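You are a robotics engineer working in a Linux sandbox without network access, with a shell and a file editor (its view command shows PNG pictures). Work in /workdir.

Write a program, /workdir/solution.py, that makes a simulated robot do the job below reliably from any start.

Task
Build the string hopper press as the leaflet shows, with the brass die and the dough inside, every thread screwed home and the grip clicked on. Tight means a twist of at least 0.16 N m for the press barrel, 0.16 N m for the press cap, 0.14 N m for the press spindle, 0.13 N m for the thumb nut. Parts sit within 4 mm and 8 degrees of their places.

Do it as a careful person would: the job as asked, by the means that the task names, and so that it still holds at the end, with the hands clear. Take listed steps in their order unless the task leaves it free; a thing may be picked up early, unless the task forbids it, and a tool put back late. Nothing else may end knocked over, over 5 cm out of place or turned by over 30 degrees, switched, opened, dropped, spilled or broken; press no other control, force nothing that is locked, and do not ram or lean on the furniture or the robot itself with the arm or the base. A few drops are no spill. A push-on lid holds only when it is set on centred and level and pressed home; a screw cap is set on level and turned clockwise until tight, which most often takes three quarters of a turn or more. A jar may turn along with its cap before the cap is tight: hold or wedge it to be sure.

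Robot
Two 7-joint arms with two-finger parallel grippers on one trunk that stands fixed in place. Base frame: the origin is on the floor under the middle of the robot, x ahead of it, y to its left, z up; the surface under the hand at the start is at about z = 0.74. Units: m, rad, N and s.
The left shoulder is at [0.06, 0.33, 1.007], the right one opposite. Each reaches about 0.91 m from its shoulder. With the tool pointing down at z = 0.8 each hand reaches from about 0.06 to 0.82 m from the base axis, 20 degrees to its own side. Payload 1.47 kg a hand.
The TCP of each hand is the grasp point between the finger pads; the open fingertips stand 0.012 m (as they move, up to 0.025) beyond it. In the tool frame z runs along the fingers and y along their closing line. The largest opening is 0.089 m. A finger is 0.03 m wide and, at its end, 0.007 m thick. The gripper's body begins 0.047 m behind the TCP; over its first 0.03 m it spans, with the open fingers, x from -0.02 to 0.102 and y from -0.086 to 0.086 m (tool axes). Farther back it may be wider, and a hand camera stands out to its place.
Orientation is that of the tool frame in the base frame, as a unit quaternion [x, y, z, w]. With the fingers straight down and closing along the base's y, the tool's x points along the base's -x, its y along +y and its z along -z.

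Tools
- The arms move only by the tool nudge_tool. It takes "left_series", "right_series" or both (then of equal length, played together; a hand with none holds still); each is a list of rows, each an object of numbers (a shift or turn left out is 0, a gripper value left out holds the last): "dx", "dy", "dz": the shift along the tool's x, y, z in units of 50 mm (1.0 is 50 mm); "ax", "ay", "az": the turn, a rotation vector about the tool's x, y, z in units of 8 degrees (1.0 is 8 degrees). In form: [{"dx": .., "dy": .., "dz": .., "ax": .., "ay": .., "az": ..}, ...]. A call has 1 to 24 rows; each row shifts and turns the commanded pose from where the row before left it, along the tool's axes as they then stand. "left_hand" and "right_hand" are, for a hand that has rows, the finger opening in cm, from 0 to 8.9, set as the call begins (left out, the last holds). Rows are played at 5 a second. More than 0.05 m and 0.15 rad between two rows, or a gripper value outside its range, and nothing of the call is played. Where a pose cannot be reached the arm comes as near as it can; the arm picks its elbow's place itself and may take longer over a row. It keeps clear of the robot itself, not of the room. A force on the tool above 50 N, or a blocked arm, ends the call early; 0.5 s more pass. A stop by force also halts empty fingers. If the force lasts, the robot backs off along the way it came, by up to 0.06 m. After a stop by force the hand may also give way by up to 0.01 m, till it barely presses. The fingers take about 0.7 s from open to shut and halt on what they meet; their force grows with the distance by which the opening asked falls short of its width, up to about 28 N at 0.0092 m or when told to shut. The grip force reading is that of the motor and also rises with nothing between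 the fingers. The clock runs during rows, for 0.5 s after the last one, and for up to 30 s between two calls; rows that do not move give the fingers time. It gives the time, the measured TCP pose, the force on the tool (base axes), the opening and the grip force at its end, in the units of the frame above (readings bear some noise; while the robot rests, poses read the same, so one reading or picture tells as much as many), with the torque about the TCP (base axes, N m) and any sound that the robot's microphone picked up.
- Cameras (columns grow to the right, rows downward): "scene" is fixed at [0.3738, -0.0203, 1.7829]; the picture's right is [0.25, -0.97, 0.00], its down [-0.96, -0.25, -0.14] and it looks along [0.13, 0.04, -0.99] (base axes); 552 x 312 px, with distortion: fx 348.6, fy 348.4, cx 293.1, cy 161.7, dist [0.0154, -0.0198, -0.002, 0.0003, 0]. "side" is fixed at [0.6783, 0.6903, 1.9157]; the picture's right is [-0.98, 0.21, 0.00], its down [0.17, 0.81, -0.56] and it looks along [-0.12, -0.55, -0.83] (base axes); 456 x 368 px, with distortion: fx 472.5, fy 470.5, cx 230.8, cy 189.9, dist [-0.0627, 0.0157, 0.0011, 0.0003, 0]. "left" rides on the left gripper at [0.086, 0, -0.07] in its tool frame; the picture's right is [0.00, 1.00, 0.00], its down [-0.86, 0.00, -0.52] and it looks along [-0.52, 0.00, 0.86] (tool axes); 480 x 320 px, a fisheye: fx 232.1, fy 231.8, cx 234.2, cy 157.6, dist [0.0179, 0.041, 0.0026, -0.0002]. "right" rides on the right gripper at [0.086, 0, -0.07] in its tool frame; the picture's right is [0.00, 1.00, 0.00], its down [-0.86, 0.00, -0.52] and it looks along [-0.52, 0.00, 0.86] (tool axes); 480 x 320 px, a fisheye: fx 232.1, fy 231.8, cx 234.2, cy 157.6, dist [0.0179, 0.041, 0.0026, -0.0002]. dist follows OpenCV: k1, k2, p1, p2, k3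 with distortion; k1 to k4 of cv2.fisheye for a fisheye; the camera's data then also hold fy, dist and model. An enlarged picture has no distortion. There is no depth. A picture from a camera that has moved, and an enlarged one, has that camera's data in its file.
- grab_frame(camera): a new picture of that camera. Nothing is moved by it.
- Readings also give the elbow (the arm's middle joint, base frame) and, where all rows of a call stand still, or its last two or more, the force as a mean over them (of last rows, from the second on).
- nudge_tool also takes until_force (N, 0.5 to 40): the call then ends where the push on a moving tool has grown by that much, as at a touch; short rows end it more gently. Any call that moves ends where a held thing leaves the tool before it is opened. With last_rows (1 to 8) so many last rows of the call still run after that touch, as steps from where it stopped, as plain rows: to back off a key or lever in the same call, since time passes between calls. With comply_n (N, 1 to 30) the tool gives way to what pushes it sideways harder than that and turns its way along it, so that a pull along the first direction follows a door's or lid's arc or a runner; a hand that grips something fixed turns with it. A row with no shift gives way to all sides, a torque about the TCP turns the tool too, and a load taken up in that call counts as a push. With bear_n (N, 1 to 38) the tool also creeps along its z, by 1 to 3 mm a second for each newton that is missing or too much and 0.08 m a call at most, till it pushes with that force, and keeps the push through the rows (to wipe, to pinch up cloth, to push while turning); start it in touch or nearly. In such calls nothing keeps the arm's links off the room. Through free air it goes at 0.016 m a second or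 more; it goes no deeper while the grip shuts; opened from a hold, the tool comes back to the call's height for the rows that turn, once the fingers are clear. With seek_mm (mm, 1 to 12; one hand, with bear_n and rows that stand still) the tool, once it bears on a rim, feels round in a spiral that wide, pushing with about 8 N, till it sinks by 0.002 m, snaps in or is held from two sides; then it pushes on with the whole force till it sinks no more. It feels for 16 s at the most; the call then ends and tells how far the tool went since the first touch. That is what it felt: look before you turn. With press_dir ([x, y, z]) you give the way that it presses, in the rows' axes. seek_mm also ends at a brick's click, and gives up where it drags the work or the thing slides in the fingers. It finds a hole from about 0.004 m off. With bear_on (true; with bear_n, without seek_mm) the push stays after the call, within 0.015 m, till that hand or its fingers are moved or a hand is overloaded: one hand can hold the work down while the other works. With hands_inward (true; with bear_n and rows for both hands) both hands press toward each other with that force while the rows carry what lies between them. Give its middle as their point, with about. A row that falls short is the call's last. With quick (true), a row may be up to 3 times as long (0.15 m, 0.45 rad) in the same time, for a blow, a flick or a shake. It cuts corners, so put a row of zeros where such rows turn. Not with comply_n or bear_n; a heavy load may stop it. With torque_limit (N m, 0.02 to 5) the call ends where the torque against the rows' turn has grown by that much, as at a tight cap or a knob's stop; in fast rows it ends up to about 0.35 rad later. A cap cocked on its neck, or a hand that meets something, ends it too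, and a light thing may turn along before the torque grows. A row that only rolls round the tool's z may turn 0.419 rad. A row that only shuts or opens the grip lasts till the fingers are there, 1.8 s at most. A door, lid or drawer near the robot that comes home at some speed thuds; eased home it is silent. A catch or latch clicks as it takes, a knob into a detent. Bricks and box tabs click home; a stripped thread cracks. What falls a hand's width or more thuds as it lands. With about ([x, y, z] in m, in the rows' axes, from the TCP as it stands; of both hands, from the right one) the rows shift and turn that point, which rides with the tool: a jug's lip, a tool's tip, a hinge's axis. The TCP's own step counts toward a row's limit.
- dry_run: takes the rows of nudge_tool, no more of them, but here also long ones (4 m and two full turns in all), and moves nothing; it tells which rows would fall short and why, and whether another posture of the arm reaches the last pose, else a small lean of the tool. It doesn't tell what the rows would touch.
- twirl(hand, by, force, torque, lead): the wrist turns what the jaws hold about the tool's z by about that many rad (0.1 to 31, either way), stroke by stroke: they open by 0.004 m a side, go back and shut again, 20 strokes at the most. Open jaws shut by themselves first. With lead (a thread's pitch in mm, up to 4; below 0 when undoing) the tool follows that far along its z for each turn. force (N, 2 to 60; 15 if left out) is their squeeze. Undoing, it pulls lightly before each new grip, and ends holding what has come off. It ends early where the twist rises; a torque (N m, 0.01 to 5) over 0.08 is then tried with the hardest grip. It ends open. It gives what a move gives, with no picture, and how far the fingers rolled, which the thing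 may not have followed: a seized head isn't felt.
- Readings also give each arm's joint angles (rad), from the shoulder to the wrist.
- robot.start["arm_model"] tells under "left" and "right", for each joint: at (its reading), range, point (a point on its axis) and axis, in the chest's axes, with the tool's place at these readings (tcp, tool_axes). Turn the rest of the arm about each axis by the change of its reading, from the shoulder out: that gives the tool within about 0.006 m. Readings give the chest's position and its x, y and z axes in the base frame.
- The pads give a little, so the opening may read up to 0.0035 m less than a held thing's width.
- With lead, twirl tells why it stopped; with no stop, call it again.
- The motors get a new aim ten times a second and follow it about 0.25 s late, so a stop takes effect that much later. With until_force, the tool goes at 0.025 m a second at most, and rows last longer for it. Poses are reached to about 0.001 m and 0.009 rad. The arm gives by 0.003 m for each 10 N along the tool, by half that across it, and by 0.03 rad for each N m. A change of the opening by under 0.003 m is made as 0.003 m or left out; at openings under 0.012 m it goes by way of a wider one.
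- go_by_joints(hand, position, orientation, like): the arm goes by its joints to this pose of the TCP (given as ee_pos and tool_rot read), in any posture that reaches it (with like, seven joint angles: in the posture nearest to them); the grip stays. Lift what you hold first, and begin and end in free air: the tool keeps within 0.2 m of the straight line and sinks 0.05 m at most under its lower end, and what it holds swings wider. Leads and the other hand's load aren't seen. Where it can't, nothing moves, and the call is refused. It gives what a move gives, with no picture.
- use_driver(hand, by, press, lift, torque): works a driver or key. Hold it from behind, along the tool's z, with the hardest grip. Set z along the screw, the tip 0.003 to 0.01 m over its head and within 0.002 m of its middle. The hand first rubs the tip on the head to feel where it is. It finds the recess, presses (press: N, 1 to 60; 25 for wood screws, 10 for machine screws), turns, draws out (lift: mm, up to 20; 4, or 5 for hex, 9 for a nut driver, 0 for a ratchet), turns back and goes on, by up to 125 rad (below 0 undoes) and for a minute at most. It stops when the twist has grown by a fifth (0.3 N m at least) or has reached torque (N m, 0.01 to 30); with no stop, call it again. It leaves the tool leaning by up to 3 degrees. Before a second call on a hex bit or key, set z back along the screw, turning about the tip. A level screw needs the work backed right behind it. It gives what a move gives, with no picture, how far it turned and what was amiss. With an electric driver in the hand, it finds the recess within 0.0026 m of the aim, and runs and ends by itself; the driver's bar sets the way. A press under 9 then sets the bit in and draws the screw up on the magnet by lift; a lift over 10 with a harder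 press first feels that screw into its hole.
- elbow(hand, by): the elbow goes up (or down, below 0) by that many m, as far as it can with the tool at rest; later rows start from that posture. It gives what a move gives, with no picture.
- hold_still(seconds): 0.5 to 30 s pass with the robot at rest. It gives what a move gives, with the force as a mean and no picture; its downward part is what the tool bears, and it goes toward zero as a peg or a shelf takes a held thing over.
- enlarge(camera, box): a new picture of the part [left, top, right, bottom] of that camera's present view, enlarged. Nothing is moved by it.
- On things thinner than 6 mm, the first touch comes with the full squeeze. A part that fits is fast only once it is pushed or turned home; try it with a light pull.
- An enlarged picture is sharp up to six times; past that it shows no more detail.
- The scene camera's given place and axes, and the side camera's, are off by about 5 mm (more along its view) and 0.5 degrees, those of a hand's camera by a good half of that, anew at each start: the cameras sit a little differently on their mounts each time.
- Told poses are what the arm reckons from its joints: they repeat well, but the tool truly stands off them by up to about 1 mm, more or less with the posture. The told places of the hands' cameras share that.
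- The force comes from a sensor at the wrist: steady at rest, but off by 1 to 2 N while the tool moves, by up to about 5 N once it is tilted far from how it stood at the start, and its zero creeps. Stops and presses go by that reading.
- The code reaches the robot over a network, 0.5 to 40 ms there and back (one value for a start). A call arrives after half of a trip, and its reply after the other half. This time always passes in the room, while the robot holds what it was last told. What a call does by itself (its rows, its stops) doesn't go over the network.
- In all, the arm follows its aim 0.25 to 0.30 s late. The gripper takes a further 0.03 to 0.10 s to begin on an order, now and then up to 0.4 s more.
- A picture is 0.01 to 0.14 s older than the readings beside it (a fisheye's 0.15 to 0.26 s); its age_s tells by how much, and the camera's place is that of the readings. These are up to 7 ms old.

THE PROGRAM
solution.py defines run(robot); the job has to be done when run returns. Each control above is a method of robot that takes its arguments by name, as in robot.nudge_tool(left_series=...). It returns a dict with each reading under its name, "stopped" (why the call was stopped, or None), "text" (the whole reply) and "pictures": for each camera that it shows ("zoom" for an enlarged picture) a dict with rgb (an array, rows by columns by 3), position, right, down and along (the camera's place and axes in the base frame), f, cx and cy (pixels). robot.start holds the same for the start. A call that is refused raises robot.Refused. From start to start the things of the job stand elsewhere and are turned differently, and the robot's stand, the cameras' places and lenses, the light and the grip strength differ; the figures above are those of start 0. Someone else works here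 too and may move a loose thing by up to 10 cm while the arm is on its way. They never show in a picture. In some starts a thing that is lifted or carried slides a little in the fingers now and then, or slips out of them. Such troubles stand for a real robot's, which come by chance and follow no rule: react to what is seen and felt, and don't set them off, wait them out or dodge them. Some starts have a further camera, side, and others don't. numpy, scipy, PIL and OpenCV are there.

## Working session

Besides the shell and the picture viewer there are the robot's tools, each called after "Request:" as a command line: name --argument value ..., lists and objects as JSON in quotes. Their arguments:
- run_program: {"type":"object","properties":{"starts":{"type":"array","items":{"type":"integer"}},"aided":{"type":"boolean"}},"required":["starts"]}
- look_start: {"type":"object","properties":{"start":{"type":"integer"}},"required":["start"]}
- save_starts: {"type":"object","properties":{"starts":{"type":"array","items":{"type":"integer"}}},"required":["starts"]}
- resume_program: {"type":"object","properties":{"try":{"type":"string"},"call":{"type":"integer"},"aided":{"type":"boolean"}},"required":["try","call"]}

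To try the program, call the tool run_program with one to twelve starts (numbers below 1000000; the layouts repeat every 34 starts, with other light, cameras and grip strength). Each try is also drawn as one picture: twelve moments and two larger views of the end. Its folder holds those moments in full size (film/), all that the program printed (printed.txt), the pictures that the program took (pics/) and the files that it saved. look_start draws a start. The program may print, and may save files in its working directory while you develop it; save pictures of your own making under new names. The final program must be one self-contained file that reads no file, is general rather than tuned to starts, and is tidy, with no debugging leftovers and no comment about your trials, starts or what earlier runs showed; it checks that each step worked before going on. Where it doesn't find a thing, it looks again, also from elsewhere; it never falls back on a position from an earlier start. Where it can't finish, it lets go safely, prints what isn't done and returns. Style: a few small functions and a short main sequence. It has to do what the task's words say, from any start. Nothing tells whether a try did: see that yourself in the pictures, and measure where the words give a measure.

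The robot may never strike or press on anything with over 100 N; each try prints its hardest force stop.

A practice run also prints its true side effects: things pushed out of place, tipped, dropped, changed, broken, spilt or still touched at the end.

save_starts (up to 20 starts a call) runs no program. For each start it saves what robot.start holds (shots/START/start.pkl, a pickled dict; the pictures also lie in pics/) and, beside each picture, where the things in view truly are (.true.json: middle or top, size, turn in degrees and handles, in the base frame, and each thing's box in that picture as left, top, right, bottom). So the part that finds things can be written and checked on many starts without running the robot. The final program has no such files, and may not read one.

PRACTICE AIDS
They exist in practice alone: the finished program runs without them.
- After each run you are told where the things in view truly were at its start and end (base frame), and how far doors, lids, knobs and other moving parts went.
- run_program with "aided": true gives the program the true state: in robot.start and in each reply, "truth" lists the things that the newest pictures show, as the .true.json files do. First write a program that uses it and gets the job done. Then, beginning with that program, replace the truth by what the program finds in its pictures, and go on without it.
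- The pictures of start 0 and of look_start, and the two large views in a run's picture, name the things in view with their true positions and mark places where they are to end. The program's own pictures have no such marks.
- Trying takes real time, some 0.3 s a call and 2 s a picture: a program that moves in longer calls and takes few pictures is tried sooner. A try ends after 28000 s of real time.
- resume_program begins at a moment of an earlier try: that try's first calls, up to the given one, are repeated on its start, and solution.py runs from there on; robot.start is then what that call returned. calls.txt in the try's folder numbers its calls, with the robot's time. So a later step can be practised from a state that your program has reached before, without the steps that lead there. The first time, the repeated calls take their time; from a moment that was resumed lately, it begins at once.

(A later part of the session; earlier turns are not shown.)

```bash
cd /workdir; cat src/00_head.py src/10_shapes.py src/15_things.py
```

```text
"""Builds the string hopper press.

The hand cameras find each thing by fitting its known shape to their pictures. The heavy stand is
slid into reach of both arms. Each part is picked (and set down again if it needs turning over),
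measured in the fingers, set on by feel, screwed or clicked home, and checked by sight.
"""
import itertools
from dataclasses import dataclass, field, replace
from functools import cache, cached_property
from operator import itemgetter
from typing import NamedTuple

import cv2
import numpy as np
from scipy import ndimage
from scipy.spatial.transform import Rotation

MM = 0.001
DEG = np.pi / 180
X, Y, Z = np.eye(3)
TABLE_TOP, BOARD_TOP = 0.74, 0.75
first = itemgetter(0)


class Trouble(Exception):
    """A step that did not work."""


# ---------------------------------------------------------------- poses (4 x 4 matrices, or stacks of them)

def norm(vectors):
    return np.sqrt(np.einsum("...i,...i", vectors, vectors))


def unit(vectors):
    return vectors / (norm(vectors)[..., None] + 1e-12)


def turn(vectors):
    return Rotation.from_rotvec(vectors).as_matrix()


def pose(place=(0, 0, 0), axes=np.eye(3)):
    result = np.zeros(np.broadcast_shapes(np.shape(place)[:-1], np.shape(axes)[:-2]) + (4, 4))
    result[..., :3, :3], result[..., :3, 3], result[..., 3, 3] = axes, place, 1
    return result


def frame(z, x=(0.8, 0.6, 0.01)):
    """Axes with this z and, as nearly as can be, this x."""
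    y = unit(np.cross(z, x))
    return np.column_stack([np.cross(y, unit(z)), y, unit(z)])


def heading(angles):
    return np.stack([np.cos(angles), np.sin(angles), np.zeros_like(angles)], axis=-1)


def spins(count):
    """Turns about z, evenly spaced."""
    return pose(axes=turn(np.arange(count)[:, None] * Z * 2 * np.pi / count))


def apply(matrix, points):
    if matrix.ndim == 2:
        return points @ matrix[:3, :3].T + matrix[:3, 3]
    return points @ matrix[..., :3, :3].swapaxes(-1, -2) + matrix[..., None, :3, 3]


def inverse(matrix):
    return np.linalg.inv(matrix)


def shifted(matrix, shift):
    return pose(shift) @ matrix


def turned(matrix, vector, about):
    return pose(about, turn(vector)) @ shifted(matrix, -about)


def angle_between(a, b):
    return np.arccos(np.clip(np.sum(unit(a) * unit(b), axis=-1), -1, 1))


def turn_between(a, b):
    """The rotation vector, in the axes of pose a, that leads to pose b."""
    return Rotation.from_matrix(a[..., :3, :3].swapaxes(-1, -2) @ b[..., :3, :3]).as_rotvec()


def spaced(a, b, step):
    """Points from a to b, at most step apart."""
    return np.linspace(a, b, int(np.ceil(np.linalg.norm(np.subtract(b, a)) / step)) + 1)


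# ---------------------------------------------------------------- shapes (sizes given in mm)

def circle(radius, height, step):
    count = int(2 * np.pi * radius / step) + 1
    return radius * heading(np.arange(count) * 2 * np.pi / count) + height * Z


def straight_edge(a, b, step):
    points = spaced(a, b, step)
    return (points[1:] + points[:-1]) / 2, unit(np.diff(points, axis=0)), np.full(len(points) - 1, True)


class Lathed:
    """A solid of revolution; its profile lists (radius, height) from the bottom round to the top."""

    def __init__(self, *profile, at=(0, 0, 0)):
        self.profile, self.centre = np.array(profile) * MM, np.array(at) * MM
        self.faces = list(zip(self.profile, self.profile[1:]))
        self.hulls = [self.centre + np.vstack([circle(r, z, r / 5 + 1e-6) for r, z in face]) for face in self.faces]
        section = np.zeros(np.int32(np.max(profile, axis=0)[::-1] * 5 + 200), np.uint8)
        cv2.fillPoly(section, [np.int32(np.array(profile) * 40 + [0, 800])], 1, shift=3)
        outside, inside = ndimage.distance_transform_edt(1 - section), ndimage.distance_transform_edt(section)
        self.table = (outside - np.maximum(inside - 1, 0)) * 0.2 * MM

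    def distance(self, points):
        local = (points - self.centre) * 5000
        row, column = local[..., 2] + 100.5, norm(local[..., :2]) + 0.5
        i, j = np.clip(row, 0, len(self.table) - 1), np.minimum(column, self.table.shape[1] - 1)
        return self.table[i.astype(int), j.astype(int)] + np.hypot(row - i, column - j) / 5000

    def skin(self, step):
        return self.centre + np.vstack([circle(r, z, step) for a, b in self.faces for r, z in spaced(a, b, step)[1:]])

    def edges(self, eye, step):
        """Points on the rims and on the outline as seen from eye, the edge's direction there, and
        whether it is sharp."""
        eye = eye - self.centre
        for (before, (r, z)), (_, after) in zip(self.faces, self.faces[1:] + self.faces[:1]):
            if r > 0:
                ring, bend = circle(r, z, step), angle_between((r, z) - before, after - (r, z))
                yield self.centre + ring, unit(np.cross(Z, ring)), np.full(len(ring), bend > 0.6)
        for (r0, z0), (r1, z1) in self.faces:
            reach = (z1 - z0) * np.hypot(eye[0], eye[1])
            lean = (z1 - z0) * r0 + (r1 - r0) * (eye[2] - z0)
            if abs(lean) < reach:
                for out in heading(np.arctan2(eye[1], eye[0]) + np.array([-1, 1]) * np.arccos(lean / reach)):
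                    yield straight_edge(self.centre + r0 * out + z0 * Z, self.centre + r1 * out + z1 * Z, step)


class Block:
    """A box that spans these ranges."""

    def __init__(self, x, y, z):
        self.low, self.high = np.sort([x, y, z]).T * MM
        self.hulls = [np.array(list(itertools.product(*zip(self.low, self.high))))]

    def distance(self, points):
        beyond = np.maximum(self.low - points, points - self.high)
        return norm(np.maximum(beyond, 0)) + np.minimum(beyond.max(axis=-1), 0)

    def skin(self, step):
        points = np.array(list(itertools.product(*(spaced(a, b, step) for a, b in zip(self.low, self.high)))))
        return points[self.distance(points) > -1e-6]

    def edges(self, eye, step):
        for a, b in itertools.combinations(self.hulls[0], 2):
            if np.sum(a != b) == 1:
                yield straight_edge(a, b, step)


@dataclass(eq=False)
class Thing:
    """A rigid shape. Its marks are shapes that only lend it edges; its leans are the ways it may
    rest, as turns (degrees) about its x and y; it looks the same in so many turns about z (0: all)."""
    name: str
    stuff: str
    solids: list
    marks: list = ()
    leans: list = ((0, 0),)
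    folds: int = 0

    @cached_property
    def hull(self):
        return np.vstack([hull for solid in self.solids for hull in solid.hulls])

    @cached_property
    def hull_starts(self):
        return np.cumsum([len(hull) for solid in self.solids for hull in solid.hulls])[:-1]

    @cached_property
    def middle(self):
        return (self.hull.min(axis=0) + self.hull.max(axis=0)) / 2

    @cached_property
    def radius(self):
        return norm(self.hull - self.middle).max()

    @cached_property
    def skin(self):
        return np.vstack([solid.skin(self.radius / 4) for solid in self.solids])

    @cached_property
    def attitudes(self):
        """The axes with which it may rest."""
        turns = spins(4 * round(self.radius / 0.005))[:, :3, :3]
        return np.vstack([turns[:None if self.folds == 1 or lean[0] % 180 else 1] @ turn(np.array([*lean, 0]) * DEG)
                          for lean in self.leans])

    def distance(self, points):
        return np.min([solid.distance(points) for solid in self.solids], axis=0)

    def edges(self, eye, step):
        edges = (edge for shape in (*self.solids, *self.marks) for edge in shape.edges(eye, step))
        return map(np.concatenate, zip(*edges))

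    def resting(self, axes, place):
        """The pose with these axes in which it rests on that place."""
        lowest = np.min(self.hull @ axes[..., 2, :, None], axis=-2)
        return pose(place - (axes @ self.middle) * (X + Y) - lowest * Z, axes)


def distance_to(things, points, limit=0.06):
    """How far the points are from the nearest of these things (a dict of poses), up to a limit."""
    result = np.full(points.shape[:-1], limit)
    low, high = points.reshape(-1, 3).min(axis=0, initial=9), points.reshape(-1, 3).max(axis=0, initial=-9)
    for thing, where in things.items():
        middle, reach = apply(where, thing.middle), thing.radius + limit
        if norm(middle - np.clip(middle, low, high)) < reach:
            near = norm(points - middle) < reach
            result[near] = np.minimum(result[near], thing.distance(apply(inverse(where), points[near])))
    return result


def hidden(points, eyes, things, margin=0):
    """The share of the points that these things hide from an eye; both may come in stacks."""
    rays = points[..., None, :] + (eyes[..., None, :] - points)[..., None, :] * np.linspace(0.15, 0.95, 32)[:, None]**2
    return np.mean(distance_to(things, rays, margin + MM).min(axis=-1) < margin, axis=-1)


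# ---------------------------------------------------------------- the things of the job (mm, upright)

class Band(NamedTuple):
    """A cylinder at which a part can be pinched; it may stand off the part's origin along x, and be
    pinched along x instead of y."""
    radius: float
    low: float
    high: float
    x: float = 0
    lengthwise: bool = False


@dataclass(eq=False)
class Part(Thing):
    """A part that goes onto another. Its underside meets the press at the height entry over the stand's
    foot, is lowered in the fingers to sunk, comes to rest at seat and ends at home. Meanwhile the
    fingers have to stay above its own height free. A thread is done up with so much twist (N m)."""
    bands: list = ()
    onto: Thing = None
    entry: float = 0
    sunk: float = 0
    seat: float = 0
    home: float = 0
    free: float = -4
    pitch: float = 0
    twist: float = 0


def tilts(*degrees):
    return [(angle, 0) for angle in degrees]


TABLE = Thing("table", "wood", [Block((-2000, 2000), (-2000, 2000), (-40, 0))])
BOARD = Thing("board", "wood", [Block((-150, 150), (-300, 300), (0, 10))])
SOCKET = Thing("board's socket", "wood", [Lathed((6.5, 0), (22, 0), (22, 24), (6.5, 24), (6.5, 0), at=(85, -150, 10))])
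WALLS = Thing("walls and shelf", "pale", [Block((-900, 900), (side * 790, side * 900), (0, 2000)) for side in (-1, 1)]
              + [Block((370, 900), (-900, 900), (0, 2000)), Block((160, 900), (-900, 900), (590, 2000))])
LEAFLET = Thing("leaflet", "pale", [Block((0, 100), (-212, 212), (0, 305))])
STAND = Part("stand", "iron", [
    Lathed((0, 0), (80, 0), (80, 6.3), (0, 6.3)),
    Lathed((20.3, 67), (40, 67), (40, 80), (24.3, 80), (24.3, 92), (20.3, 92), (20.3, 67))],
    bands=[Band(24.3, 80, 92)])
LEGS = Thing("stand's legs", "iron", [Lathed((0, 6), (75, 6), (75, 48), (46, 77), (0, 77))])
STAR_DIE = Thing("star die", "pale", [Lathed((0, 0), (19, 0), (19, 6.3), (23.7, 6.3), (23.7, 14), (0, 14))])

DIE = Part("brass die", "brass", STAR_DIE.solids,
           leans=tilts(0, 25, 50, 90, 155, 180), bands=[Band(23.8, 6.3, 14), Band(19, 0, 6)],
           onto=STAND, entry=92, sunk=86, seat=86, home=86, free=6)
BARREL = Part("barrel", "brass", [
    Lathed((24.6, 0), (28.5, 0), (28.5, 18.8), (24.4, 25.2), (24.4, 85), (21.2, 85), (21.2, 20), (24.6, 20), (24.6, 0))],
    leans=tilts(0, 94, 180), bands=[Band(24.4, 26, 85), Band(28.6, 0, 18)],
    onto=DIE, entry=100, sunk=84.5, seat=84.5, home=80, pitch=1.5, twist=0.23)
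DOUGH = Part("dough", "pale", [Lathed((0, 0), (17, 0), (19.8, 3), (19.8, 41), (17, 44), (0, 44))],
             leans=tilts(0, 20, 90), bands=[Band(19.8, 3, 41)],
             onto=BARREL, entry=165, sunk=145, seat=100, home=100, free=20)
PISTON = Part("piston", "brass", [Lathed((0, 0), (20.5, 0), (20.5, 5.7), (6.9, 5.7), (6.9, 19.4), (0, 19.4))],
              leans=tilts(0, 25, 50, 133, 180), bands=[Band(7, 6, 19.4), Band(20.5, 0, 5.7)],
              onto=BARREL, entry=165, sunk=157, seat=144, home=144, free=8)
CAP = Part("cap", "brass", [
    Lathed((24.6, 0), (28, 0), (28, 17), (13.4, 17), (12, 19.8), (12, 33.6), (5.1, 33.6), (5.1, 12), (24.6, 12), (24.6, 0))],
    leans=tilts(0, 25, 45, 90, 135, 180), bands=[Band(11.8, 19.5, 33), Band(28.6, 0, 17)],
    onto=BARREL, entry=165, sunk=159, seat=159, home=153, pitch=2, twist=0.23)
SPINDLE = Part("spindle", "pale", [
    Lathed((0, 1), (5.7, 1), (5.7, 40), (11.8, 40), (11.8, 52), (0, 52)), Block((-4.5, 4.5), (-4.5, 4.5), (52, 63.3)),
    Lathed((0, 63.3), (2.7, 63.3), (2.7, 74.3), (0, 74.3))],
    leans=tilts(80, 66, 105, 0), folds=4, bands=[Band(12.2, 40, 52), Band(5.7, 1, 40), Band(2.9, 63.3, 74.3)],
    onto=CAP, entry=187, sunk=177, seat=177, home=165, free=10, pitch=3, twist=0.21)
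PIN = 58
CRANK = Part("crank", "brass", [
    Lathed((0, 0), (10.4, 0), (10.4, 12), (0, 12)), Block((9, 50), (-5.2, 5.2), (0, 8)),
    Lathed((0, 0), (9.4, 0), (9.4, 8), (3.8, 8), (3.8, 23), (0, 23), at=(PIN, 0, 0))],
    marks=[Block((-5.2, 5.2), (-5.2, 5.2), (11, 12))],
    leans=[*tilts(0, 25, -25, 45, -45, 90, -90), (0, 15), (0, -15), (0, 35), (0, -35), (180, -12)], folds=1,
    bands=[Band(10.4, 0, 12), Band(38.9, 0, 8, x=28.5, lengthwise=True)],
    onto=SPINDLE, entry=240.5, sunk=217, seat=217, home=217, free=0)
NUT = Part("thumb nut", "brass", [
    Lathed((0, 10), (3.2, 10), (3.2, 0.3), (9.8, 0.3), (10.8, 1.6), (10.8, 11.5), (8.1, 16.5), (0, 17.6))],
    leans=tilts(0, 25, 90, 155, 180), bands=[Band(10.8, 1, 11.5)],
    onto=SPINDLE, entry=240.5, sunk=235, seat=235, home=229, pitch=1, twist=0.19)
GRIP = Part("grip", "red", [Lathed((0, 16), (4.2, 16), (4.2, 1), (9.4, 1), (10.4, 7), (11.1, 25.4), (9.3, 33), (0, 33))],
            leans=tilts(0, 70, 88, 110, 180), bands=[Band(11.2, 8, 27)],
            onto=CRANK, entry=241, sunk=228, seat=226, home=225, free=0)
PARTS = (DIE, BARREL, DOUGH, PISTON, CAP, SPINDLE, CRANK, NUT, GRIP)


def fingertip(opening):
    """How far the fingertips stand beyond the TCP."""
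    return np.sqrt(0.055**2 - (opening / 2 - 0.0089)**2) - 0.030


@cache
def hand_shape(opening):
    """The gripper at an opening in whole mm, in the tool's frame, and the points that stand for it."""
    tip, half = fingertip(opening * MM) / MM, opening / 2
    fingers, bulk = [], [Block((-22, 22), (-52, 52), (-80, -44))]
    for side in (-1, 1):
        fingers += [Block((-15.5, 15.5), (side * half, side * (half + 7)), (tip - 10, tip)),
                    Block((-15.5, 15.5), (side * half, side * (half + 13)), (tip - 38, tip - 10))]
        bulk += [Block((-16, 16), (side * (half + 6), side * (half + 22)), (tip - 52, tip - 38)),
                 Block((-8, 8), (side * (half + 15), side * (55 + 0.35 * opening)), (-75, -30))]
    behind = [Block((-58, 37), (-45, 45), (-150, -80)), Block((40, 104), (-20, 20), (-105, -50))]
    fine = np.vstack([block.skin(5.3 * MM) for block in fingers])
    coarse = np.vstack([block.skin(17 * MM) for block in bulk + behind])
    margins = np.r_[np.zeros(len(fine)), np.full(len(coarse), 5 * MM)]
    return Thing("hand", "iron", fingers + bulk), np.vstack([fine, coarse]), margins
```

```bash
cd /workdir; cat src/20_vision.py src/25_find.py
```

```text
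# ---------------------------------------------------------------- pictures

def colours(rgb):
    """Log brightness and two log colour ratios."""
    red, green, blue = cv2.split(np.log(cv2.GaussianBlur(np.float32(rgb), (0, 0), 0.8) + 6))
    return cv2.merge([(red + green) / 2, red - green, green - blue])


def sample(image, pixels):
    return cv2.remap(image, np.float32(pixels), None, cv2.INTER_LINEAR, borderMode=cv2.BORDER_REPLICATE)


@dataclass(eq=False)
class Lens:
    """What is learnt of a hand's camera: how it truly sits, and how the board looks to it."""
    correction: np.ndarray = field(default_factory=lambda: np.eye(4))
    board_colour: np.ndarray = None


@dataclass
class View:
    """An undistorted picture, with its camera's told pose, the hand's shape and pose, and the places
    of the other things that may be in the way."""
    colours: np.ndarray
    lens: Lens
    told: np.ndarray
    focus: float
    centre: np.ndarray
    hand: tuple
    places: dict

    @property
    def blockers(self):
        return dict([self.hand, *(item for item in self.places.items() if item[0] not in (TABLE, BOARD, WALLS, LEGS))])

    @property
    def camera(self):
        return self.told @ self.lens.correction

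    @property
    def eye(self):
        return self.camera[:3, 3]

    @property
    def shape(self):
        return self.colours.shape[:2]

    def project(self, points):
        local = apply(inverse(self.camera), points)
        return local[..., :2] / np.maximum(local[..., 2:], 0.005) * self.focus + self.centre

    def at_height(self, pixels, height):
        flat = (pixels - self.centre) / self.focus
        rays = np.concatenate([flat, np.ones_like(flat[..., :1])], axis=-1) @ self.camera[:3, :3].T
        return self.eye + rays * (height - self.eye[2]) / np.minimum(rays[..., 2:], -0.01)

    def scale(self, point):
        """Pixels to the metre at that point."""
        return self.focus / max((point - self.eye) @ self.camera[:3, 2], 0.02)

    def shows(self, points, things):
        """Which points lie in the picture and are not hidden by these things."""
        pixels = self.project(points)
        far = norm(self.eye - points)[:, None]
        shares = np.hstack([np.geomspace(MM, 0.15, 30) / far, 1 - np.linspace(0.08, 0.14, 8) / far]).clip(0.01, 1)
        probes = points[:, None] + (self.eye - points)[:, None] * shares[..., None]
        return np.all((pixels > 3) & (pixels < np.array(self.shape[::-1]) - 4), axis=1) & (
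            distance_to(things, probes, MM).min(axis=1) > -0.3 * MM)

    def silhouette(self, thing, where):
        return draw(thing, self.project(apply(where, thing.hull)), self.shape)

    def likeness(self, colours, stuff):
        """How much these colours look like that stuff, from 0 to 1."""
        bright, red, yellow = np.moveaxis(colours - self.lens.board_colour, -1, 0)
        rosy, glare = red - 0.6 * yellow, (colours[..., 0] - 5.5) / 0.05
        measure = {"brass": np.maximum((yellow - 0.27) / 0.25, np.minimum(glare, (yellow + 0.15) / 0.1)),
                   "pale": np.minimum((-0.13 - yellow) / 0.12, (0.09 - rosy) / 0.06),
                   "iron": np.minimum((-0.13 - red) / 0.1, (-0.4 - bright) / 0.3),
                   "red": np.minimum((rosy - 0.22) / 0.1, (0.4 - yellow) / 0.1),
                   "cloth": (-0.5 - red) / 0.2,
                   "wood": np.minimum((0.07 - rosy) / 0.08, (yellow + 0.15) / 0.1)}[stuff]
        return np.clip(0.5 + measure, 0, 1)


def draw(thing, pixels, shape):
    """The thing's silhouette, given the pixels of its hull's points."""
    mask = np.zeros(shape, np.float32)
    for hull in np.split(np.int32(np.clip(pixels, -4000, 4000) * 16), thing.hull_starts):
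        cv2.fillConvexPoly(mask, cv2.convexHull(hull), 1, shift=4)
    return mask


# ---------------------------------------------------------------- fitting a shape to the edges in pictures

@dataclass
class Edges:
    """Points in sight on a thing's edges: their own coordinates, their pixels, the direction across the
    edge, whether it is on the outline, and how well the picture shows an edge at each offset across."""
    points: np.ndarray
    pixels: np.ndarray
    across: np.ndarray
    outline: np.ndarray
    offsets: np.ndarray
    evidence: np.ndarray


def find_edges(thing, where, view, width, rims):
    points, ways, sharp = thing.edges(apply(inverse(where), view.eye), thing.radius / 14)
    pixels = view.project(apply(where, points))
    along = unit(view.project(apply(where, points + ways * 0.1 * MM)) - pixels)
    across = along[:, ::-1] * [1, -1]
    outward = -np.diff(sample(view.silhouette(thing, where), pixels[:, None] + across[:, None] * [[-2.5], [2.5]]))[:, 0]
    across[outward < 0] *= -1
    outline = np.abs(outward) > 0.5
    step = max(width * view.scale(apply(where, thing.middle)) / 6, 0.5)
    offsets, span = np.arange(-30, 31) * step, max(round(1 / step), 1)
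    lines = pixels[:, None] + offsets[:, None] * across[:, None]
    profile = np.mean([sample(view.colours, lines + k * along[:, None]) for k in (-1.5, 0, 1.5)], axis=0)
    strength = norm((np.roll(profile, span, axis=1) - np.roll(profile, -span, axis=1)) * [1, 1.5, 1])
    peak = (strength / (ndimage.maximum_filter1d(strength, 2 * span + 1, axis=1) + 1e-6))**8
    like = ndimage.uniform_filter1d(view.likeness(profile, thing.stuff), 2 * span + 1, axis=1)
    fall = np.roll(like, 2 * span + 1, axis=1) - np.roll(like, -2 * span - 1, axis=1)
    evidence = peak * strength**2 / (strength**2 + 0.06**2) * np.where(outline[:, None], np.clip(0.5 + fall, 0.05, 1), 0.5)
    keep = outline | (sharp & rims)
    keep[keep] = view.shows(apply(where, points[keep]), {**view.blockers, thing: where})
    return Edges(points[keep], pixels[keep], across[keep], outline[keep], offsets[6:-6], evidence[keep, 6:-6])


def pull(thing, where, view, edges, width):
    """How far each point is drawn across its edge, how firmly, and how far it would go with a move of
    the thing (6 numbers), a move of the camera (6) or a shift of the picture (2)."""
    world = apply(where, edges.points)
    local = apply(inverse(view.camera), world)
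    gone = np.sum((view.project(world) - edges.pixels) * edges.across, axis=1)
    apart = (edges.offsets - gone[:, None]) * local[:, 2:] / view.focus
    weights = edges.evidence * np.exp(-0.5 * (apart / width)**2)
    mass = weights.sum(axis=1)
    way = np.column_stack([edges.across, -np.sum(edges.across * local[:, :2], axis=1) / local[:, 2]])
    world_way = way @ view.camera[:3, :3].T
    effect = np.hstack([world_way, np.cross(world - apply(where, thing.middle), world_way),
                        -way, -np.cross(local, way), edges.across])
    return (weights * apart).sum(axis=1) / (mass + 1e-6), mass / (mass + 0.5), effect


def fit(thing, where, views, reach, slack, calibrate=False):
    """Moves the thing till its edges lie on those in the pictures; gives how well they do, and its pose.
    It may be off by reach, and is held to its first pose as loosely as slack says: mm across and up,
    degrees of tilt and of spin. With calibrate, the camera's seat is corrected along with it."""
    views = [replace(view) for view in views]
    looseness = np.r_[np.array(slack)[[0, 0, 1, 2, 2, 3]] * np.repeat([MM, DEG], 3),
                      np.repeat([4 * MM, 0.3 * DEG], 3) * (1 if calibrate else 1e-6), [0.4 * MM] * 2 * len(views)]
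    stiffness, moved = (MM / looseness)**2, np.zeros(len(looseness))
    scales = [view.scale(apply(where, thing.middle)) for view in views]
    finest = 1 / max(scales)
    for width in np.geomspace(max(reach / 2, finest), finest, 6):
        found = [find_edges(thing, where, view, width, width < max(0.8 * MM, 1.5 * finest)) for view in views]
        for _ in range(6):
            matrix, vector = np.diag(stiffness), -stiffness * moved
            for k, (view, edges) in enumerate(zip(views, found)):
                apart, firmness, effect = pull(thing, where, view, edges, width)
                own = np.r_[:12, 12 + 2 * k, 13 + 2 * k]
                matrix[np.ix_(own, own)] += effect.T * firmness @ effect
                vector[own] += effect.T @ (firmness * apart)
            step = np.linalg.solve(matrix, vector)
            moved += step
            where = shifted(turned(where, step[3:6], apply(where, thing.middle)), step[:3])
            views[0].lens.correction = views[0].lens.correction @ pose(step[6:9], turn(step[9:12]))
            for view, scale, shift in zip(views, scales, step[12:].reshape(-1, 2)):
                view.centre = view.centre + shift * scale
    return borne_out(thing, where, views), where


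def borne_out(thing, where, views):
    """The share of the thing's outline that the pictures show, raised by the rims that they show and
    lowered by those that they lack."""
    total, count = 0, 5
    for view in views:
        edges = find_edges(thing, where, view, 0, True)
        shown = (edges.evidence * np.exp(-0.5 * (edges.offsets / 2)**2)).max(axis=1)
        total += np.where(edges.outline, shown, shown - 0.2).sum()
        count += edges.outline.sum()
    return total / count


# ---------------------------------------------------------------- finding things

def guesses(thing, view, places):
    """Resting poses in which the thing's silhouette covers a patch of its colour, with how well."""
    zoom = 16 / thing.radius / view.scale(view.at_height(view.centre, BOARD_TOP))
    view = replace(view, colours=cv2.resize(view.colours, None, fx=zoom, fy=zoom, interpolation=cv2.INTER_AREA),
                   focus=view.focus * zoom, centre=(view.centre + 0.5) * zoom - 0.5)
    like = view.likeness(view.colours, thing.stuff)
    patches = cv2.GaussianBlur(like, (0, 0), 4) - cv2.GaussianBlur(like, (0, 0), 12)
    peaks = np.argwhere((patches > 0.1) & (patches == ndimage.maximum_filter(patches, 13)))
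    peaks = peaks[np.argsort(-patches[tuple(peaks.T)]), ::-1]
    spots = view.at_height(peaks, BOARD_TOP + min(thing.middle[2], 0.02))
    seen = view.shows(spots, {other: at for other, at in view.blockers.items() if other not in (thing, SOCKET)})
    like = np.pad(like, 35)
    for peak, spot in zip(peaks[seen][:12], spots[seen]):
        for where in thing.resting(thing.attitudes, np.r_[spot[:2], floor(places, spot)]):
            middle = apply(where, thing.middle)
            mask = draw(thing, view.project(apply(where, thing.hull)) - view.project(middle) + 22, (45, 45))
            ring = cv2.dilate(mask, np.ones((5, 5))) - mask
            scores = cv2.matchTemplate(like[peak[1]:peak[1] + 71, peak[0]:peak[0] + 71],
                                       mask / mask.sum() - ring / ring.sum(), cv2.TM_CCORR)
            _, score, _, corner = cv2.minMaxLoc(scores)
            yield score, shifted(where, view.at_height(peak + corner - 13, middle[2]) - middle)


def floor(places, point):
    """The height of the board or the table under this point."""
    on_board = BOARD not in places or BOARD.distance(apply(inverse(places[BOARD]), point) * (X + Y)) < MM
    return BOARD_TOP if on_board else TABLE_TOP


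def alike(thing, a, b):
    ends = thing.middle + thing.radius * np.array([Z, -Z, X * (thing.folds == 1)])
    return norm(apply(a, ends) - apply(b, ends)).max() < thing.radius / 2


def flipped(thing, where):
    """The pose end for end."""
    return where @ turned(np.eye(4), np.pi * (Z if thing.folds == 1 else X), thing.middle)


def settled(thing, where):
    """The pose tipped to the nearest of the tilts at which the thing may rest."""
    tips = angle_between(where[:3, 2], Z) - norm(np.array(thing.leans) * DEG)
    return turned(where, unit(np.cross(where[:3, 2], Z)) * min(tips, key=abs), apply(where, thing.middle))


def candidates(thing, views, places, count, expected=()):
    """The expected poses of the thing and the best few guesses, fitted to the pictures and rated. One
    that would float, or stick in another thing, is marked down."""
    def rated(guess, tilt=10):
        score, where = fit(thing, guess, views, 3 * MM + thing.radius / 12, (10, 2, tilt if tumbles else 0.01, 15))
        gaps = distance_to(others, apply(where, thing.skin))
        return score - max(gaps.min() - 3 * MM, 0) / (20 * MM) - np.mean(gaps < -2.5 * MM), thing, where

    others = {other: at for other, at in places.items() if other not in (thing, LEGS)}
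    chosen, tumbles = list(expected), len(thing.leans) > 1
    guessed = [guess for view in views if count for guess in guesses(thing, view, places)]
    for score, where in sorted(guessed, key=first)[::-1]:
        if len(chosen) < count + len(expected) and score > 0.25 and not any(alike(thing, where, c) for c in chosen):
            chosen.append(where)
    found = [rated(where) for where in chosen]
    if found and tumbles:
        best = max(found, key=first)[2]
        found.append(rated(flipped(thing, best)))
        found += [rated(turned(settled(thing, end), angle * DEG * Z, apply(end, thing.middle)), 1)
                  for end in (best, flipped(thing, best)) for angle in (-18, 0, 18) if count and expected]
    if found and thing.folds == 4:
        found += [rated(where) for where in max(found, key=first)[2] @ spins(16)[1:4]]
    return found


def recognise(things, views, places, refuted):
    """The poses of those things that the pictures bear out; no two of them get the same place. A place
    where the thing was sought in vain counts for less."""
    def doubt(thing, where):
        return sum(0.15 for other, spot in refuted if other is thing and norm(apply(where, thing.middle) - spot) < 0.02)

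    found = {}
    rated = [(score - doubt(thing, where), thing, where)
             for thing in things for score, _, where in candidates(thing, views, places, 4)]
    for score, thing, where in sorted(rated, key=first)[::-1]:
        taken = distance_to(found, apply(where, thing.skin)).min() < -3 * MM or any(
            norm((apply(at, other.middle) - apply(where, thing.middle))[:2]) < 0.012 for other, at in found.items())
        if score > 0.6 and thing not in found and not taken:
            found[thing] = where
    return found


def ground(view):
    """Points at the board's height that the hand does not hide, and their colours."""
    pixels = np.argwhere(view.silhouette(*view.hand)[::3, ::3] == 0) * 3
    return view.at_height(pixels[:, ::-1], BOARD_TOP), view.colours[tuple(pixels.T)]


def chart(views, stuff):
    """A map of the table in cells of 1 cm: how much each looks like that stuff (0.5: not seen)."""
    sums = np.zeros((2, 130, 160))
    for view in views:
        points, shades = ground(view)
        for total, weights in zip(sums, (view.likeness(shades, stuff), None)):
            total += np.histogram2d(*points.T[:2], total.shape, [[-0.005, 1.295], [-0.805, 0.795]], weights=weights)[0]
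    return (sums[0] + 0.05) / (sums[1] + 0.1)


def spots_of(views, stuff, size):
    """Where (x, y) there are patches of that stuff of at least that size in cm."""
    return np.argwhere(ndimage.binary_opening(chart(views, stuff) > 0.6, np.ones((size, size)))) / 100 - [0, 0.8]


def find_stand(views):
    """The stand's pose. The board's colour is learnt from round it."""
    for view in views:
        view.lens.board_colour = np.median(ground(view)[1], axis=0)
    score, stand = max((guess for view in views for guess in guesses(STAND, view, {})), key=first, default=(0, None))
    if score < 0.4:
        raise Trouble("the stand is not in sight")
    for lens in {view.lens for view in views}:
        points, shades = map(np.vstack, zip(*(ground(view) for view in views if view.lens is lens)))
        offsets = np.abs(points - stand[:3, 3])
        lens.board_colour = np.median(shades[(norm(offsets) > 0.09) & (offsets < [0.09, 0.25, 1]).all(axis=1)], axis=0)
    return fit(STAND, stand, views, 0.015, (30, 0.01, 0.01, 0.01))[1]


def find_furniture(views):
    """The table, the board on it, the leaflet behind that, and any cloth."""
    wood = ndimage.uniform_filter(chart(views, "wood"), (31, 61))
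    middle = np.array(np.unravel_index(wood.argmax(), wood.shape)) / 100 - [0, 0.8]
    _, board = fit(BOARD, pose([*middle, TABLE_TOP]), views, 0.03, (30, 0.01, 0.01, 10))
    places = {TABLE: pose(TABLE_TOP * Z), BOARD: board, SOCKET: board, WALLS: pose(board[:3, 3])}
    paper = spots_of(views, "pale", 5)
    paper = paper[(paper[:, 0] > middle[0] + 0.15) & (np.abs(paper[:, 1] - middle[1]) < 0.35)]
    if not len(paper):
        raise Trouble("the leaflet is not in sight")
    foot = paper[paper[:, 0] < paper[:, 0].min() + 0.05]
    leaflet = pose([foot[:, 0].min(), (foot[:, 1].min() + foot[:, 1].max()) / 2, TABLE_TOP], turn(Y * 31 * DEG))
    places[LEAFLET] = fit(LEAFLET, leaflet, views, 0.03, (30, 0.01, 0.01, 3))[1]
    cloth = spots_of(views, "cloth", 2) / MM
    if len(cloth):
        spans = np.percentile(cloth, [2, 98], axis=0).T + [-15, 15]
        places[Thing("napkin", "cloth", [Block(*spans, (0, 45))])] = places[TABLE]
    return places
```

```bash
cd /workdir; cat src/30_arm.py src/40_plan.py
```

```text
# ---------------------------------------------------------------- the arms

PARKED = np.array([-0.5, -0.6, 0, 2.0, 0, 1.7, 0])
WIDE = 0.088


class Hold(NamedTuple):
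    """A way to hold a part: the tool's pose in the part's frame, the width that is pinched, and the
    opening with which the fingers come and go."""
    part: Part
    grip: np.ndarray
    width: float
    opening: float


class Cell:
    """The robot's last reading, what it has heard, where the things were last seen, which of them
    belong to the press by now, and where a close look did not find a thing."""

    def __init__(self, robot):
        self.robot, self.reading, self.heard = robot, robot.start, ""
        self.places = {TABLE: pose(TABLE_TOP * Z)}
        self.mounted, self.refuted = [STAND, LEGS], []
        self.chance = np.random.default_rng(0)
        self.arms = [Arm(self, "left"), Arm(self, "right")]

    def call(self, control, **arguments):
        reply = getattr(self.robot, control)(**arguments)
        self.reading = {**self.reading, **reply}
        self.heard += " ".join(line for line in reply["text"].splitlines() if "heard" in line)
        return reply

    def all_but(self, *things):
        return {thing: where for thing, where in self.places.items() if thing not in things}

    def on_press(self, thing):
        return thing in self.mounted or thing in self.places and self.places[thing][2, 3] > BOARD_TOP + 0.08

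    def arms_for(self, point):
        """Both arms, the nearer one first."""
        return sorted(self.arms, key=lambda arm: norm(arm.shoulder - point))


def camera_pose(picture):
    axes = np.column_stack([picture["right"], picture["down"], picture["along"]])
    return pose(picture["position"], Rotation.from_matrix(axes).as_matrix())


class Arm:
    """One arm with its hand, the hand's camera, and its load (a Hold) if it has one."""

    def __init__(self, cell, name):
        self.cell, self.name, self.load = cell, name, None
        model = cell.reading["arm_model"][name]
        chest = pose(cell.reading["chest position"], np.transpose(cell.reading["chest axes"]))
        self.zero, self.limits = np.array(model["at"]), np.array(model["range"]).T
        self.pivots, self.axles = apply(chest, np.array(model["point"])), unit(model["axis"] @ chest[:3, :3].T)
        self.home = chest @ pose(model["tcp"], Rotation.from_matrix(np.transpose(model["tool_axes"])).as_matrix())
        self.shoulder = self.pivots[1]
        self.fisheye, self.lens = cell.reading["pictures"][name], Lens()
        self.camera = inverse(self.tool) @ camera_pose(self.fisheye)

    @property
    def other(self):
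        return next(arm for arm in self.cell.arms if arm is not self)

    def read(self, key):
        return np.array(self.cell.reading[f"{self.name}_{key}"])

    @property
    def tool(self):
        return pose(self.read("ee_pos"), Rotation.from_quat(self.read("tool_rot")).as_matrix())

    @property
    def opening(self):
        return float(self.read("gripper_width"))

    @property
    def joints(self):
        return self.read("joint angles")

    @property
    def held(self):
        """The load's pose."""
        return self.tool @ inverse(self.load.grip)

    def forward(self, joints):
        """The tool's poses, and the joints' places and axes, for rows of joint angles."""
        axes, shift, pivots, axles = np.tile(np.eye(3), (len(joints), 1, 1)), 0, [], []
        for pivot, axle, angles in zip(self.pivots, self.axles, (joints - self.zero).T):
            pivots.append(axes @ pivot + shift)
            axles.append(axes @ axle)
            axes = axes @ turn(angles[:, None] * axle)
            shift = pivots[-1] - axes @ pivot
        return pose(shift, axes) @ self.home, np.stack(pivots, axis=1), np.stack(axles, axis=1)

    def solve(self, goals, seed=None):
        """Joint angles for a stack of poses, elbow up, and how awkward they are (infinite: out of reach)."""
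        joints = np.tile([0, 0.2, 0, 1.6, 0, 1.2, 0.0], (len(goals), 1)) if seed is None else seed.copy()
        if seed is None:
            wrists = goals[:, :3, 3] - 0.25 * goals[:, :3, 2] - self.shoulder
            joints[:, 0] = np.arctan2(wrists[:, 1], wrists[:, 0]) * self.axles[0, 2]
            tools, _, axles = self.forward(joints)
            joints[:, 6] = turn_between(tools, goals)[:, 2] * np.sum(axles[:, 6] * tools[:, :3, 2], axis=1)
        for count in range(24):
            tools, pivots, axles = self.forward(joints)
            twist = (tools[:, :3, :3] @ turn_between(tools, goals)[..., None])[..., 0]
            error = np.hstack([goals[:, :3, 3] - tools[:, :3, 3], twist / 4])[..., None]
            effect = np.concatenate([np.cross(axles, tools[:, None, :3, 3] - pivots), axles / 4], axis=2)
            effect[:, 2] = 0
            step = (effect @ np.linalg.solve(effect.swapaxes(1, 2) @ effect + 4e-4 * np.eye(6), error))[..., 0]
            joints += step / np.maximum(1, np.abs(step).max(axis=1, keepdims=True) / 0.4)
        joints = (joints + np.pi) % (2 * np.pi) - np.pi
        slack = np.minimum(joints - self.limits[0], self.limits[1] - joints).min(axis=1)
        slack = np.min([slack, joints[:, 3] - 0.4, np.abs(joints[:, 5]) - 0.15, 1.7 - np.abs(joints[:, 0])], axis=0)
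        reached = (norm(error[..., 0]) < MM) & (slack > 0.1)
        return joints, np.where(reached, 0.1 / np.maximum(slack, 0.1), np.inf)

    def limbs(self, joints):
        """Balls that stand for the forearm and the wrist."""
        tools, pivots, _ = self.forward(joints)
        flange = apply(tools, -0.16 * Z[None])[:, 0]
        chain = [*np.linspace(pivots[:, 3], pivots[:, 5], 7), *np.linspace(pivots[:, 6], flange, 3)]
        return np.stack(chain, axis=1), np.array([0.07] * 7 + [0.06, 0.055, 0.05])

    def room(self, joints, opening, things, load=None, tools=None, thin=1):
        """For rows of joint angles: how far the arm, the hand and its load keep from these things
        and from the other arm."""
        _, points, margins = hand_shape(round(opening / MM))
        points, margins = points[::thin], margins[::thin]
        if load:
            points = np.vstack([points, apply(inverse(load.grip), load.part.skin)])
            margins = np.pad(margins, (0, len(points) - len(margins)))
        points = apply(self.forward(joints)[0] if tools is None else tools, points)
        balls, radii = self.limbs(joints)
        others = np.vstack([self.other.limbs(self.other.joints[None])[0][0], apply(self.other.tool, -0.06 * Z)])
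        apart = norm(np.concatenate([balls, points[:, ::40]], axis=1)[:, :, None] - others).min(axis=(1, 2)) - 0.15
        return np.min([(distance_to(things, points, 0.03) - margins).min(axis=1), apart,
                       (distance_to(things, balls, 0.1) - radii).min(axis=1)], axis=0)

    def play(self, poses, opening=None, **options):
        """Moves the tool through these poses, one a row. Gives the reason if that ended early."""
        poses = np.array([self.tool, *poses])
        steps = inverse(poses[:-1]) @ poses[1:]
        values = np.hstack([steps[:, :3, 3] / 0.05, turn_between(poses[:-1], poses[1:]) / (8 * DEG)])
        rows = [dict(zip(("dx", "dy", "dz", "ax", "ay", "az"), row)) for row in values.tolist()]
        if opening is not None:
            options[self.name + "_hand"] = float(opening * 100)
        for start in range(0, len(rows), 24):
            stopped = self.cell.call("nudge_tool", **{self.name + "_series": rows[start:start + 24]}, **options)["stopped"]
            if stopped:
                return stopped

    def line(self, goal, step=0.03, **options):
        """Moves straight to the goal. With options such as until_force the move may end early."""
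        start, vector = self.tool, turn_between(self.tool, goal)
        count = int(max(norm(goal[:3, 3] - start[:3, 3]) / step, norm(vector) / 0.14)) + 1
        shares = np.arange(1, count + 1)[:, None] / count
        stopped = self.play(pose(start[:3, 3] + shares * (goal - start)[:3, 3], start[:3, :3] @ turn(shares * vector)),
                            **options)
        if stopped and "as was asked" not in stopped:
            raise Trouble(stopped)
        return stopped

    def stay(self, rows=1, **options):
        return self.play([self.tool] * rows, **options)

    def swing(self, joints, splits=3):
        """Goes straight in joint space by the robot's own control; if that refuses, in halves, or row by row."""
        goal = self.forward(joints[None])[0][0]
        try:
            stopped = self.cell.call("go_by_joints", hand=self.name, position=goal[:3, 3].tolist(), like=joints.tolist(),
                                     orientation=Rotation.from_matrix(goal[:3, :3]).as_quat().tolist())["stopped"]
        except self.cell.robot.Refused:
            if np.abs(joints - self.joints).max() > 0.6 and splits:
                self.swing((self.joints + joints) / 2, splits - 1)
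                return self.swing(joints, splits - 1)
            stopped = self.play(self.forward(spaced(self.joints, joints, 0.05)[1:])[0])
        if stopped:
            raise Trouble(stopped)

    def detours(self, joints):
        """Postures above this one, drawn back toward the shoulder."""
        tool = self.forward(joints[None])[0][0]
        back = unit((self.shoulder - tool[:3, 3]) * (X + Y))
        goals = shifted(tool, np.array([0.06, 0.13, 0.22])[:, None] * Z + np.array([0.01, 0.05, 0.12])[:, None] * back)
        found, costs = self.solve(goals, np.tile(joints * [1, 1, 0, 1, 1, 1, 1], (3, 1)))
        return [[]] + [[posture] for posture in found[np.isfinite(costs)]]

    def travel(self, joints):
        """Goes to these joint angles by the shortest way that keeps clear of everything."""
        things = self.cell.places
        start = self.joints
        needed = min(12 * MM, *(self.room(np.array([start, joints]), self.opening, things, self.load, thin=3) - MM))
        routes = [np.array([start, *up, *down, joints]) for up in self.detours(start) for down in self.detours(joints)]
        for route in sorted(routes, key=lambda route: norm(np.diff(route[:, :4], axis=0)).sum() + 0.1 * len(route)):
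            path = np.vstack([spaced(a, b, 0.04) for a, b in zip(route, route[1:])])
            if self.room(path, self.opening, things, self.load, thin=3).min() >= needed:
                for posture in route[1:]:
                    self.swing(posture)
                return
        raise Trouble(f"no free way for the {self.name} arm")

    def go(self, goals, costs=0):
        """Travels to the easiest of these poses that is free, and gives its number."""
        self.other.park()
        joints, awkward = self.solve(goals)
        costs = costs + awkward + 0.15 * np.abs(joints - self.joints).max(axis=1)
        for k in np.argsort(costs)[:np.isfinite(costs).sum()]:
            if self.room(joints[[k]], self.opening, self.cell.places, self.load, thin=3)[0] > 15 * MM:
                self.travel(joints[k])
                return k
        raise Trouble(f"no free pose for the {self.name} arm")

    def park(self):
        if np.abs(self.joints - PARKED).max() > 0.3:
            self.travel(PARKED)

    def look(self, point, radius):
        """An enlarged picture of what lies within that radius of the point."""
        ray = apply(inverse(self.tool @ self.camera @ self.lens.correction), point)
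        off, fisheye = angle_between(ray, Z), self.fisheye
        bent = off * np.polyval([*fisheye["dist"][::-1], 1], off**2)
        middle = unit(ray[:2]) * bent * fisheye["f"] + [fisheye["cx"], fisheye["cy"]]
        half = np.clip(np.arctan(radius / norm(ray)) * fisheye["f"], 27, 150)
        middle = np.clip(middle, half, np.array(fisheye["rgb"].shape[1::-1]) - half)
        reply = self.cell.call("enlarge", camera=self.name, box=[int(v) for v in (*middle - half, *middle + half)])
        picture = reply["pictures"]["zoom"]
        return View(colours(picture["rgb"]), self.lens, camera_pose(picture), picture["f"],
                    np.array([picture["cx"], picture["cy"]]), (hand_shape(round(self.opening / MM))[0], self.tool),
                    {**self.cell.places, self.load.part: self.held} if self.load else self.cell.places)

    def look_from(self, point, radius, offsets, costs=0):
        """Looks at the point from the easiest of these offsets, with the hand wide open."""
        cameras = np.array([pose(point + offset, frame(-offset)) for offset in offsets])[:, None] @ spins(12)
        self.go(cameras.reshape(-1, 4, 4) @ inverse(self.camera), np.repeat(costs + np.zeros(len(offsets)), 12))
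        self.stay(opening=WIDE)
        return self.look(point, radius)


# ---------------------------------------------------------------- choosing how to hold a part

STANDOFF, LIFT = 0.05, 0.05
SLANTS = pose(axes=turn(np.arange(-75, 76, 5)[:, None] * DEG * Y) @ frame(-Z, X))


def backed(tools, distance):
    return tools @ pose(-distance * Z)


@cache
def pinches(part, band):
    """Tool poses, in the part's frame, that pinch it at this band; how insecure each is; and the cost
    of setting the part down from it."""
    tip, step = fingertip(2 * band.radius * MM), max((band.high - band.low) / 20, 1) * MM
    line = spaced(np.array([band.x, 0, band.low]) * MM, np.array([band.x, 0, band.high]) * MM, step / 2)
    centre = pose(line.mean(axis=0), turn(Z * 90 * DEG * band.lengthwise))
    slants = pose(axes=turn(np.arange(-180, 180, 15)[:, None] * DEG * Y) @ frame(-Z, X))
    offsets = np.array(list(itertools.product(range(-28, 29, 4), [0], range(-20, 24)))) * step
    grips = (centre @ slants[:, None] @ pose(offsets - tip * Z)).reshape(-1, 4, 4)
    local = apply(inverse(grips), line)
    depth = tip - local[..., 2]
    touching = (np.abs(local[..., 0]) < 14 * MM) & (depth > 0) & (depth < 26 * MM)
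    count, deepest = touching.sum(axis=1) + 1e-9, (depth * touching).max(axis=1) + 1e-9
    contact, aside = touching @ line / count[:, None], np.abs(np.sum(local[..., 0] * touching, axis=1)) / count
    costs = (10 * MM / (count * step))**2 + (5 * MM / deepest)**2 + norm(contact - part.middle) / 0.05 + aside / 0.025
    hand, points, _ = hand_shape(round(2 * band.radius + 3))
    for back in (0, 10 * MM, 20 * MM):
        grips, costs = grips[costs < 4.5], costs[costs < 4.5]
        gaps = np.minimum(hand.distance(apply(inverse(backed(grips, back)), part.skin)).min(axis=1),
                          part.distance(apply(backed(grips, back), points[points[:, 2] > tip - 0.04])).min(axis=1))
        costs[gaps < 1.1 * MM] = np.inf
    grips, costs = grips[costs < 4.5], costs[costs < 4.5]
    turns = centre @ spins(2 if part.folds == 1 else 24) @ inverse(centre)
    resting = resting_costs(part, grips, 2 * band.radius * MM)[0].min(axis=1)
    return (turns[:, None] @ grips).reshape(-1, 4, 4), *np.tile([costs, resting], len(turns))


def resting_costs(part, grips, width):
    """For each grip and each of the tool's slants: the cost of setting the part down so, which is
    least for its best way of resting, and the height from which it has to be let go."""
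    _, points, margins = hand_shape(round(width / MM))
    ups = SLANTS[:, 2, :3]
    underside = (apply(inverse(grips), part.skin) @ ups.T).min(axis=1)
    drops = np.maximum(underside - (points @ ups.T - margins[:, None]).min(axis=0) + 2.5 * MM, 0)
    tilt, rests = np.arccos(np.clip(grips[:, 2, :3] @ ups.T, -1, 1)) / DEG, np.abs(np.array(part.leans)[:, 0])
    costs = np.abs(tilt - rests[0]) / 18 + np.abs(tilt[..., None] - rests).min(axis=-1) / 8
    return costs + drops / (3 * MM) + lean_costs(SLANTS, 77) / 2, drops


def awkwardness(arm, tools):
    """Roughly how hard each of many poses is to reach."""
    keys = np.round(tools[:, :3] * [20, 20, 20, 40]).reshape(-1, 12)
    _, samples, kinds = np.unique(keys, axis=0, return_index=True, return_inverse=True)
    return arm.solve(tools[samples])[1][kinds]


def choose(arm, tools, costs, width, opening, things):
    """The cost and number of the pose to which the open hand can best come, there to shut to this
    width and lift. The cost is infinite if there is none."""
    order, corners = np.flatnonzero(np.isfinite(costs)), hand_shape(round(width / MM))[0].hull
    order = np.concatenate([chunk[distance_to(things, apply(tools[chunk], corners), 2 * MM).min(axis=1) > MM]
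                            for chunk in np.array_split(order, len(order) // 2000 + 1)])
    bounds = costs[order] + awkwardness(arm, tools[order])
    order, bounds, best = order[np.argsort(bounds)], np.sort(bounds), (np.inf, None)
    for start in range(0, min(np.isfinite(bounds).sum(), 6000), 60):
        if bounds[start] > best[0] - 0.3:
            break
        chunk = order[start:start + 60]
        joints, awkward = arm.solve(tools[chunk])
        for aloof in (backed(tools[chunk], STANDOFF), shifted(tools[chunk], LIFT * Z)):
            awkward = np.maximum(awkward, arm.solve(aloof, joints)[1])
        room = np.min([arm.room(joints, gape, things, tools=poses) for gape, poses in (
            (width, tools[chunk]), (opening, tools[chunk]), (opening, backed(tools[chunk], 0.015)),
            (opening, backed(tools[chunk], STANDOFF)), (width, shifted(tools[chunk], 0.02 * Z)))], axis=0)
        awkward += 0.15 * np.abs(joints - arm.joints).max(axis=1)
        totals = costs[chunk] + awkward + np.where(room > MM, (2 * MM / np.maximum(room, MM))**2, np.inf)
        best = min(best, (totals.min(), chunk[totals.argmin()]), key=first)
    return best


def lean_costs(tools, most):
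    lean = angle_between(tools[..., :3, 2], -Z)
    return np.where(lean < most * DEG, (lean / (45 * DEG))**2, np.inf)


def seat(cell, part, height):
    """The pose of the part on the press, with its underside at that height in mm."""
    below = cell.places[part.onto]
    spot = apply(below, np.array([PIN, 0, 20]) * MM) if part is GRIP else below[:3, 3]
    return pose([*spot[:2], cell.places[STAND][2, 3] + height * MM], frame(Z, below[:3, 0]))


def seats(cell, part):
    """The turns in which the part can be set on, and what speaks against each."""
    poses = seat(cell, part, part.sunk) @ spins(4 if part is CRANK else 12)
    return poses, (1 + poses[:, 0, 0]) * (part is CRANK)


def mounting_costs(part, grips, width):
    """How hard it is to set the part on with these grips; the camera has to look down on it."""
    lowest = (grips[..., 2, :3] @ hand_shape(round(width / MM))[0].hull[:32].T).min(axis=-1) + grips[..., 2, 3]
    sight = angle_between(grips[..., :3, :3] @ [-0.77, 0, 0.63], -Z)
    return np.where((lowest > (part.free + 1.2) * MM) & (sight < 70 * DEG), lean_costs(grips, 77), np.inf)


def onward_costs(arm, part, grips, width):
    """What it takes to carry the part to the press and set it on, from each of these grips."""
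    costs = mounting_costs(part, grips, width)
    direct = np.isfinite(costs)
    poses, against = seats(arm.cell, part)
    costs[direct] += np.min([awkwardness(arm, shifted(where, LIFT * Z) @ grips[direct]) + cost
                             for where, cost in zip(poses, against)], axis=0)
    return costs


def plan_hold(arm, part):
    """The cost of the best way to pick the part up, and that way."""
    where, best = arm.cell.places[part], (np.inf, None)
    level = np.eye(4) if part.folds == 1 else inverse(where) @ pose(where[:3, 3], frame(where[:3, 2], Z + 0.01 * X))
    for (gap, tight), (rank, band) in itertools.product(((12, 0), (7, 2.5)), enumerate(part.bands)):
        width = 2 * band.radius * MM
        grips, costs, resting = pinches(part, band)
        grips = level @ grips
        costs = costs + lean_costs(where @ grips, 62) + 1.5 * rank + tight
        grips, costs, resting = (values[costs < best[0]] for values in (grips, costs, resting))
        if part is not STAND:
            costs = costs + np.minimum(onward_costs(arm, part, grips, width), 6 + resting)
        opening = min(width + gap * MM, WIDE)
        cost, k = choose(arm, where @ grips, np.where(costs < best[0], costs, np.inf), width, opening, arm.cell.all_but(part))
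        if cost < best[0]:
            best = cost, Hold(part, grips[k], width, opening)
    return best


def plan_seat(arm, hold):
    """The pose in which to set the part on the press, if it can be as it is held."""
    part, grip, width, opening = hold
    poses, against = seats(arm.cell, part)
    ways = against + mounting_costs(replace(part, free=part.free - 2), grip, width)
    cost, k = choose(arm, shifted(poses @ grip, 2 * MM * Z), ways, width, opening, arm.cell.all_but(part))
    return poses[k] if np.isfinite(cost) else None


def free_spot(arm, radius):
    """A level place with room round it, near the hand and in reach of both arms."""
    places = arm.cell.places
    spots = np.array(list(itertools.product(np.arange(0.3, 0.7, 0.02), np.arange(-0.45, 0.45, 0.02), [BOARD_TOP])))
    heights = np.array([[floor(places, spot + offset) for offset in circle(radius + 0.015, 0, radius)] for spot in spots])
    crowding = np.maximum(radius + 0.07 - distance_to(arm.cell.all_but(TABLE, BOARD), spots + 0.01 * Z, 0.2), 0)
    costs = (np.ptp(heights, axis=1) * 200 + crowding * 20 + norm(spots - arm.tool[:3, 3])
             + sum(3 * np.maximum(np.abs(norm((spots - each.shoulder)[:, :2]) - 0.5) - 0.1, 0) for each in arm.cell.arms))
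    return np.r_[spots[costs.argmin(), :2], heights[costs.argmin()].max()]


def plan_rest(arm):
    """The pose in which to set the load down: as near to its best way of resting as can be."""
    part, grip, width, opening = arm.load
    costs, drops = (np.tile(values[0], 12) for values in resting_costs(part, grip[None], width))
    axes = (spins(12)[:, None] @ SLANTS @ inverse(grip)).reshape(-1, 4, 4)[:, :3, :3]
    poses = shifted(part.resting(axes, free_spot(arm, part.radius)), drops[:, None] * Z)
    cost, k = choose(arm, poses @ grip, costs, width, opening, arm.cell.places)
    if np.isinf(cost):
        raise Trouble(f"no place to set the {part.name} down")
    return poses[k]
```

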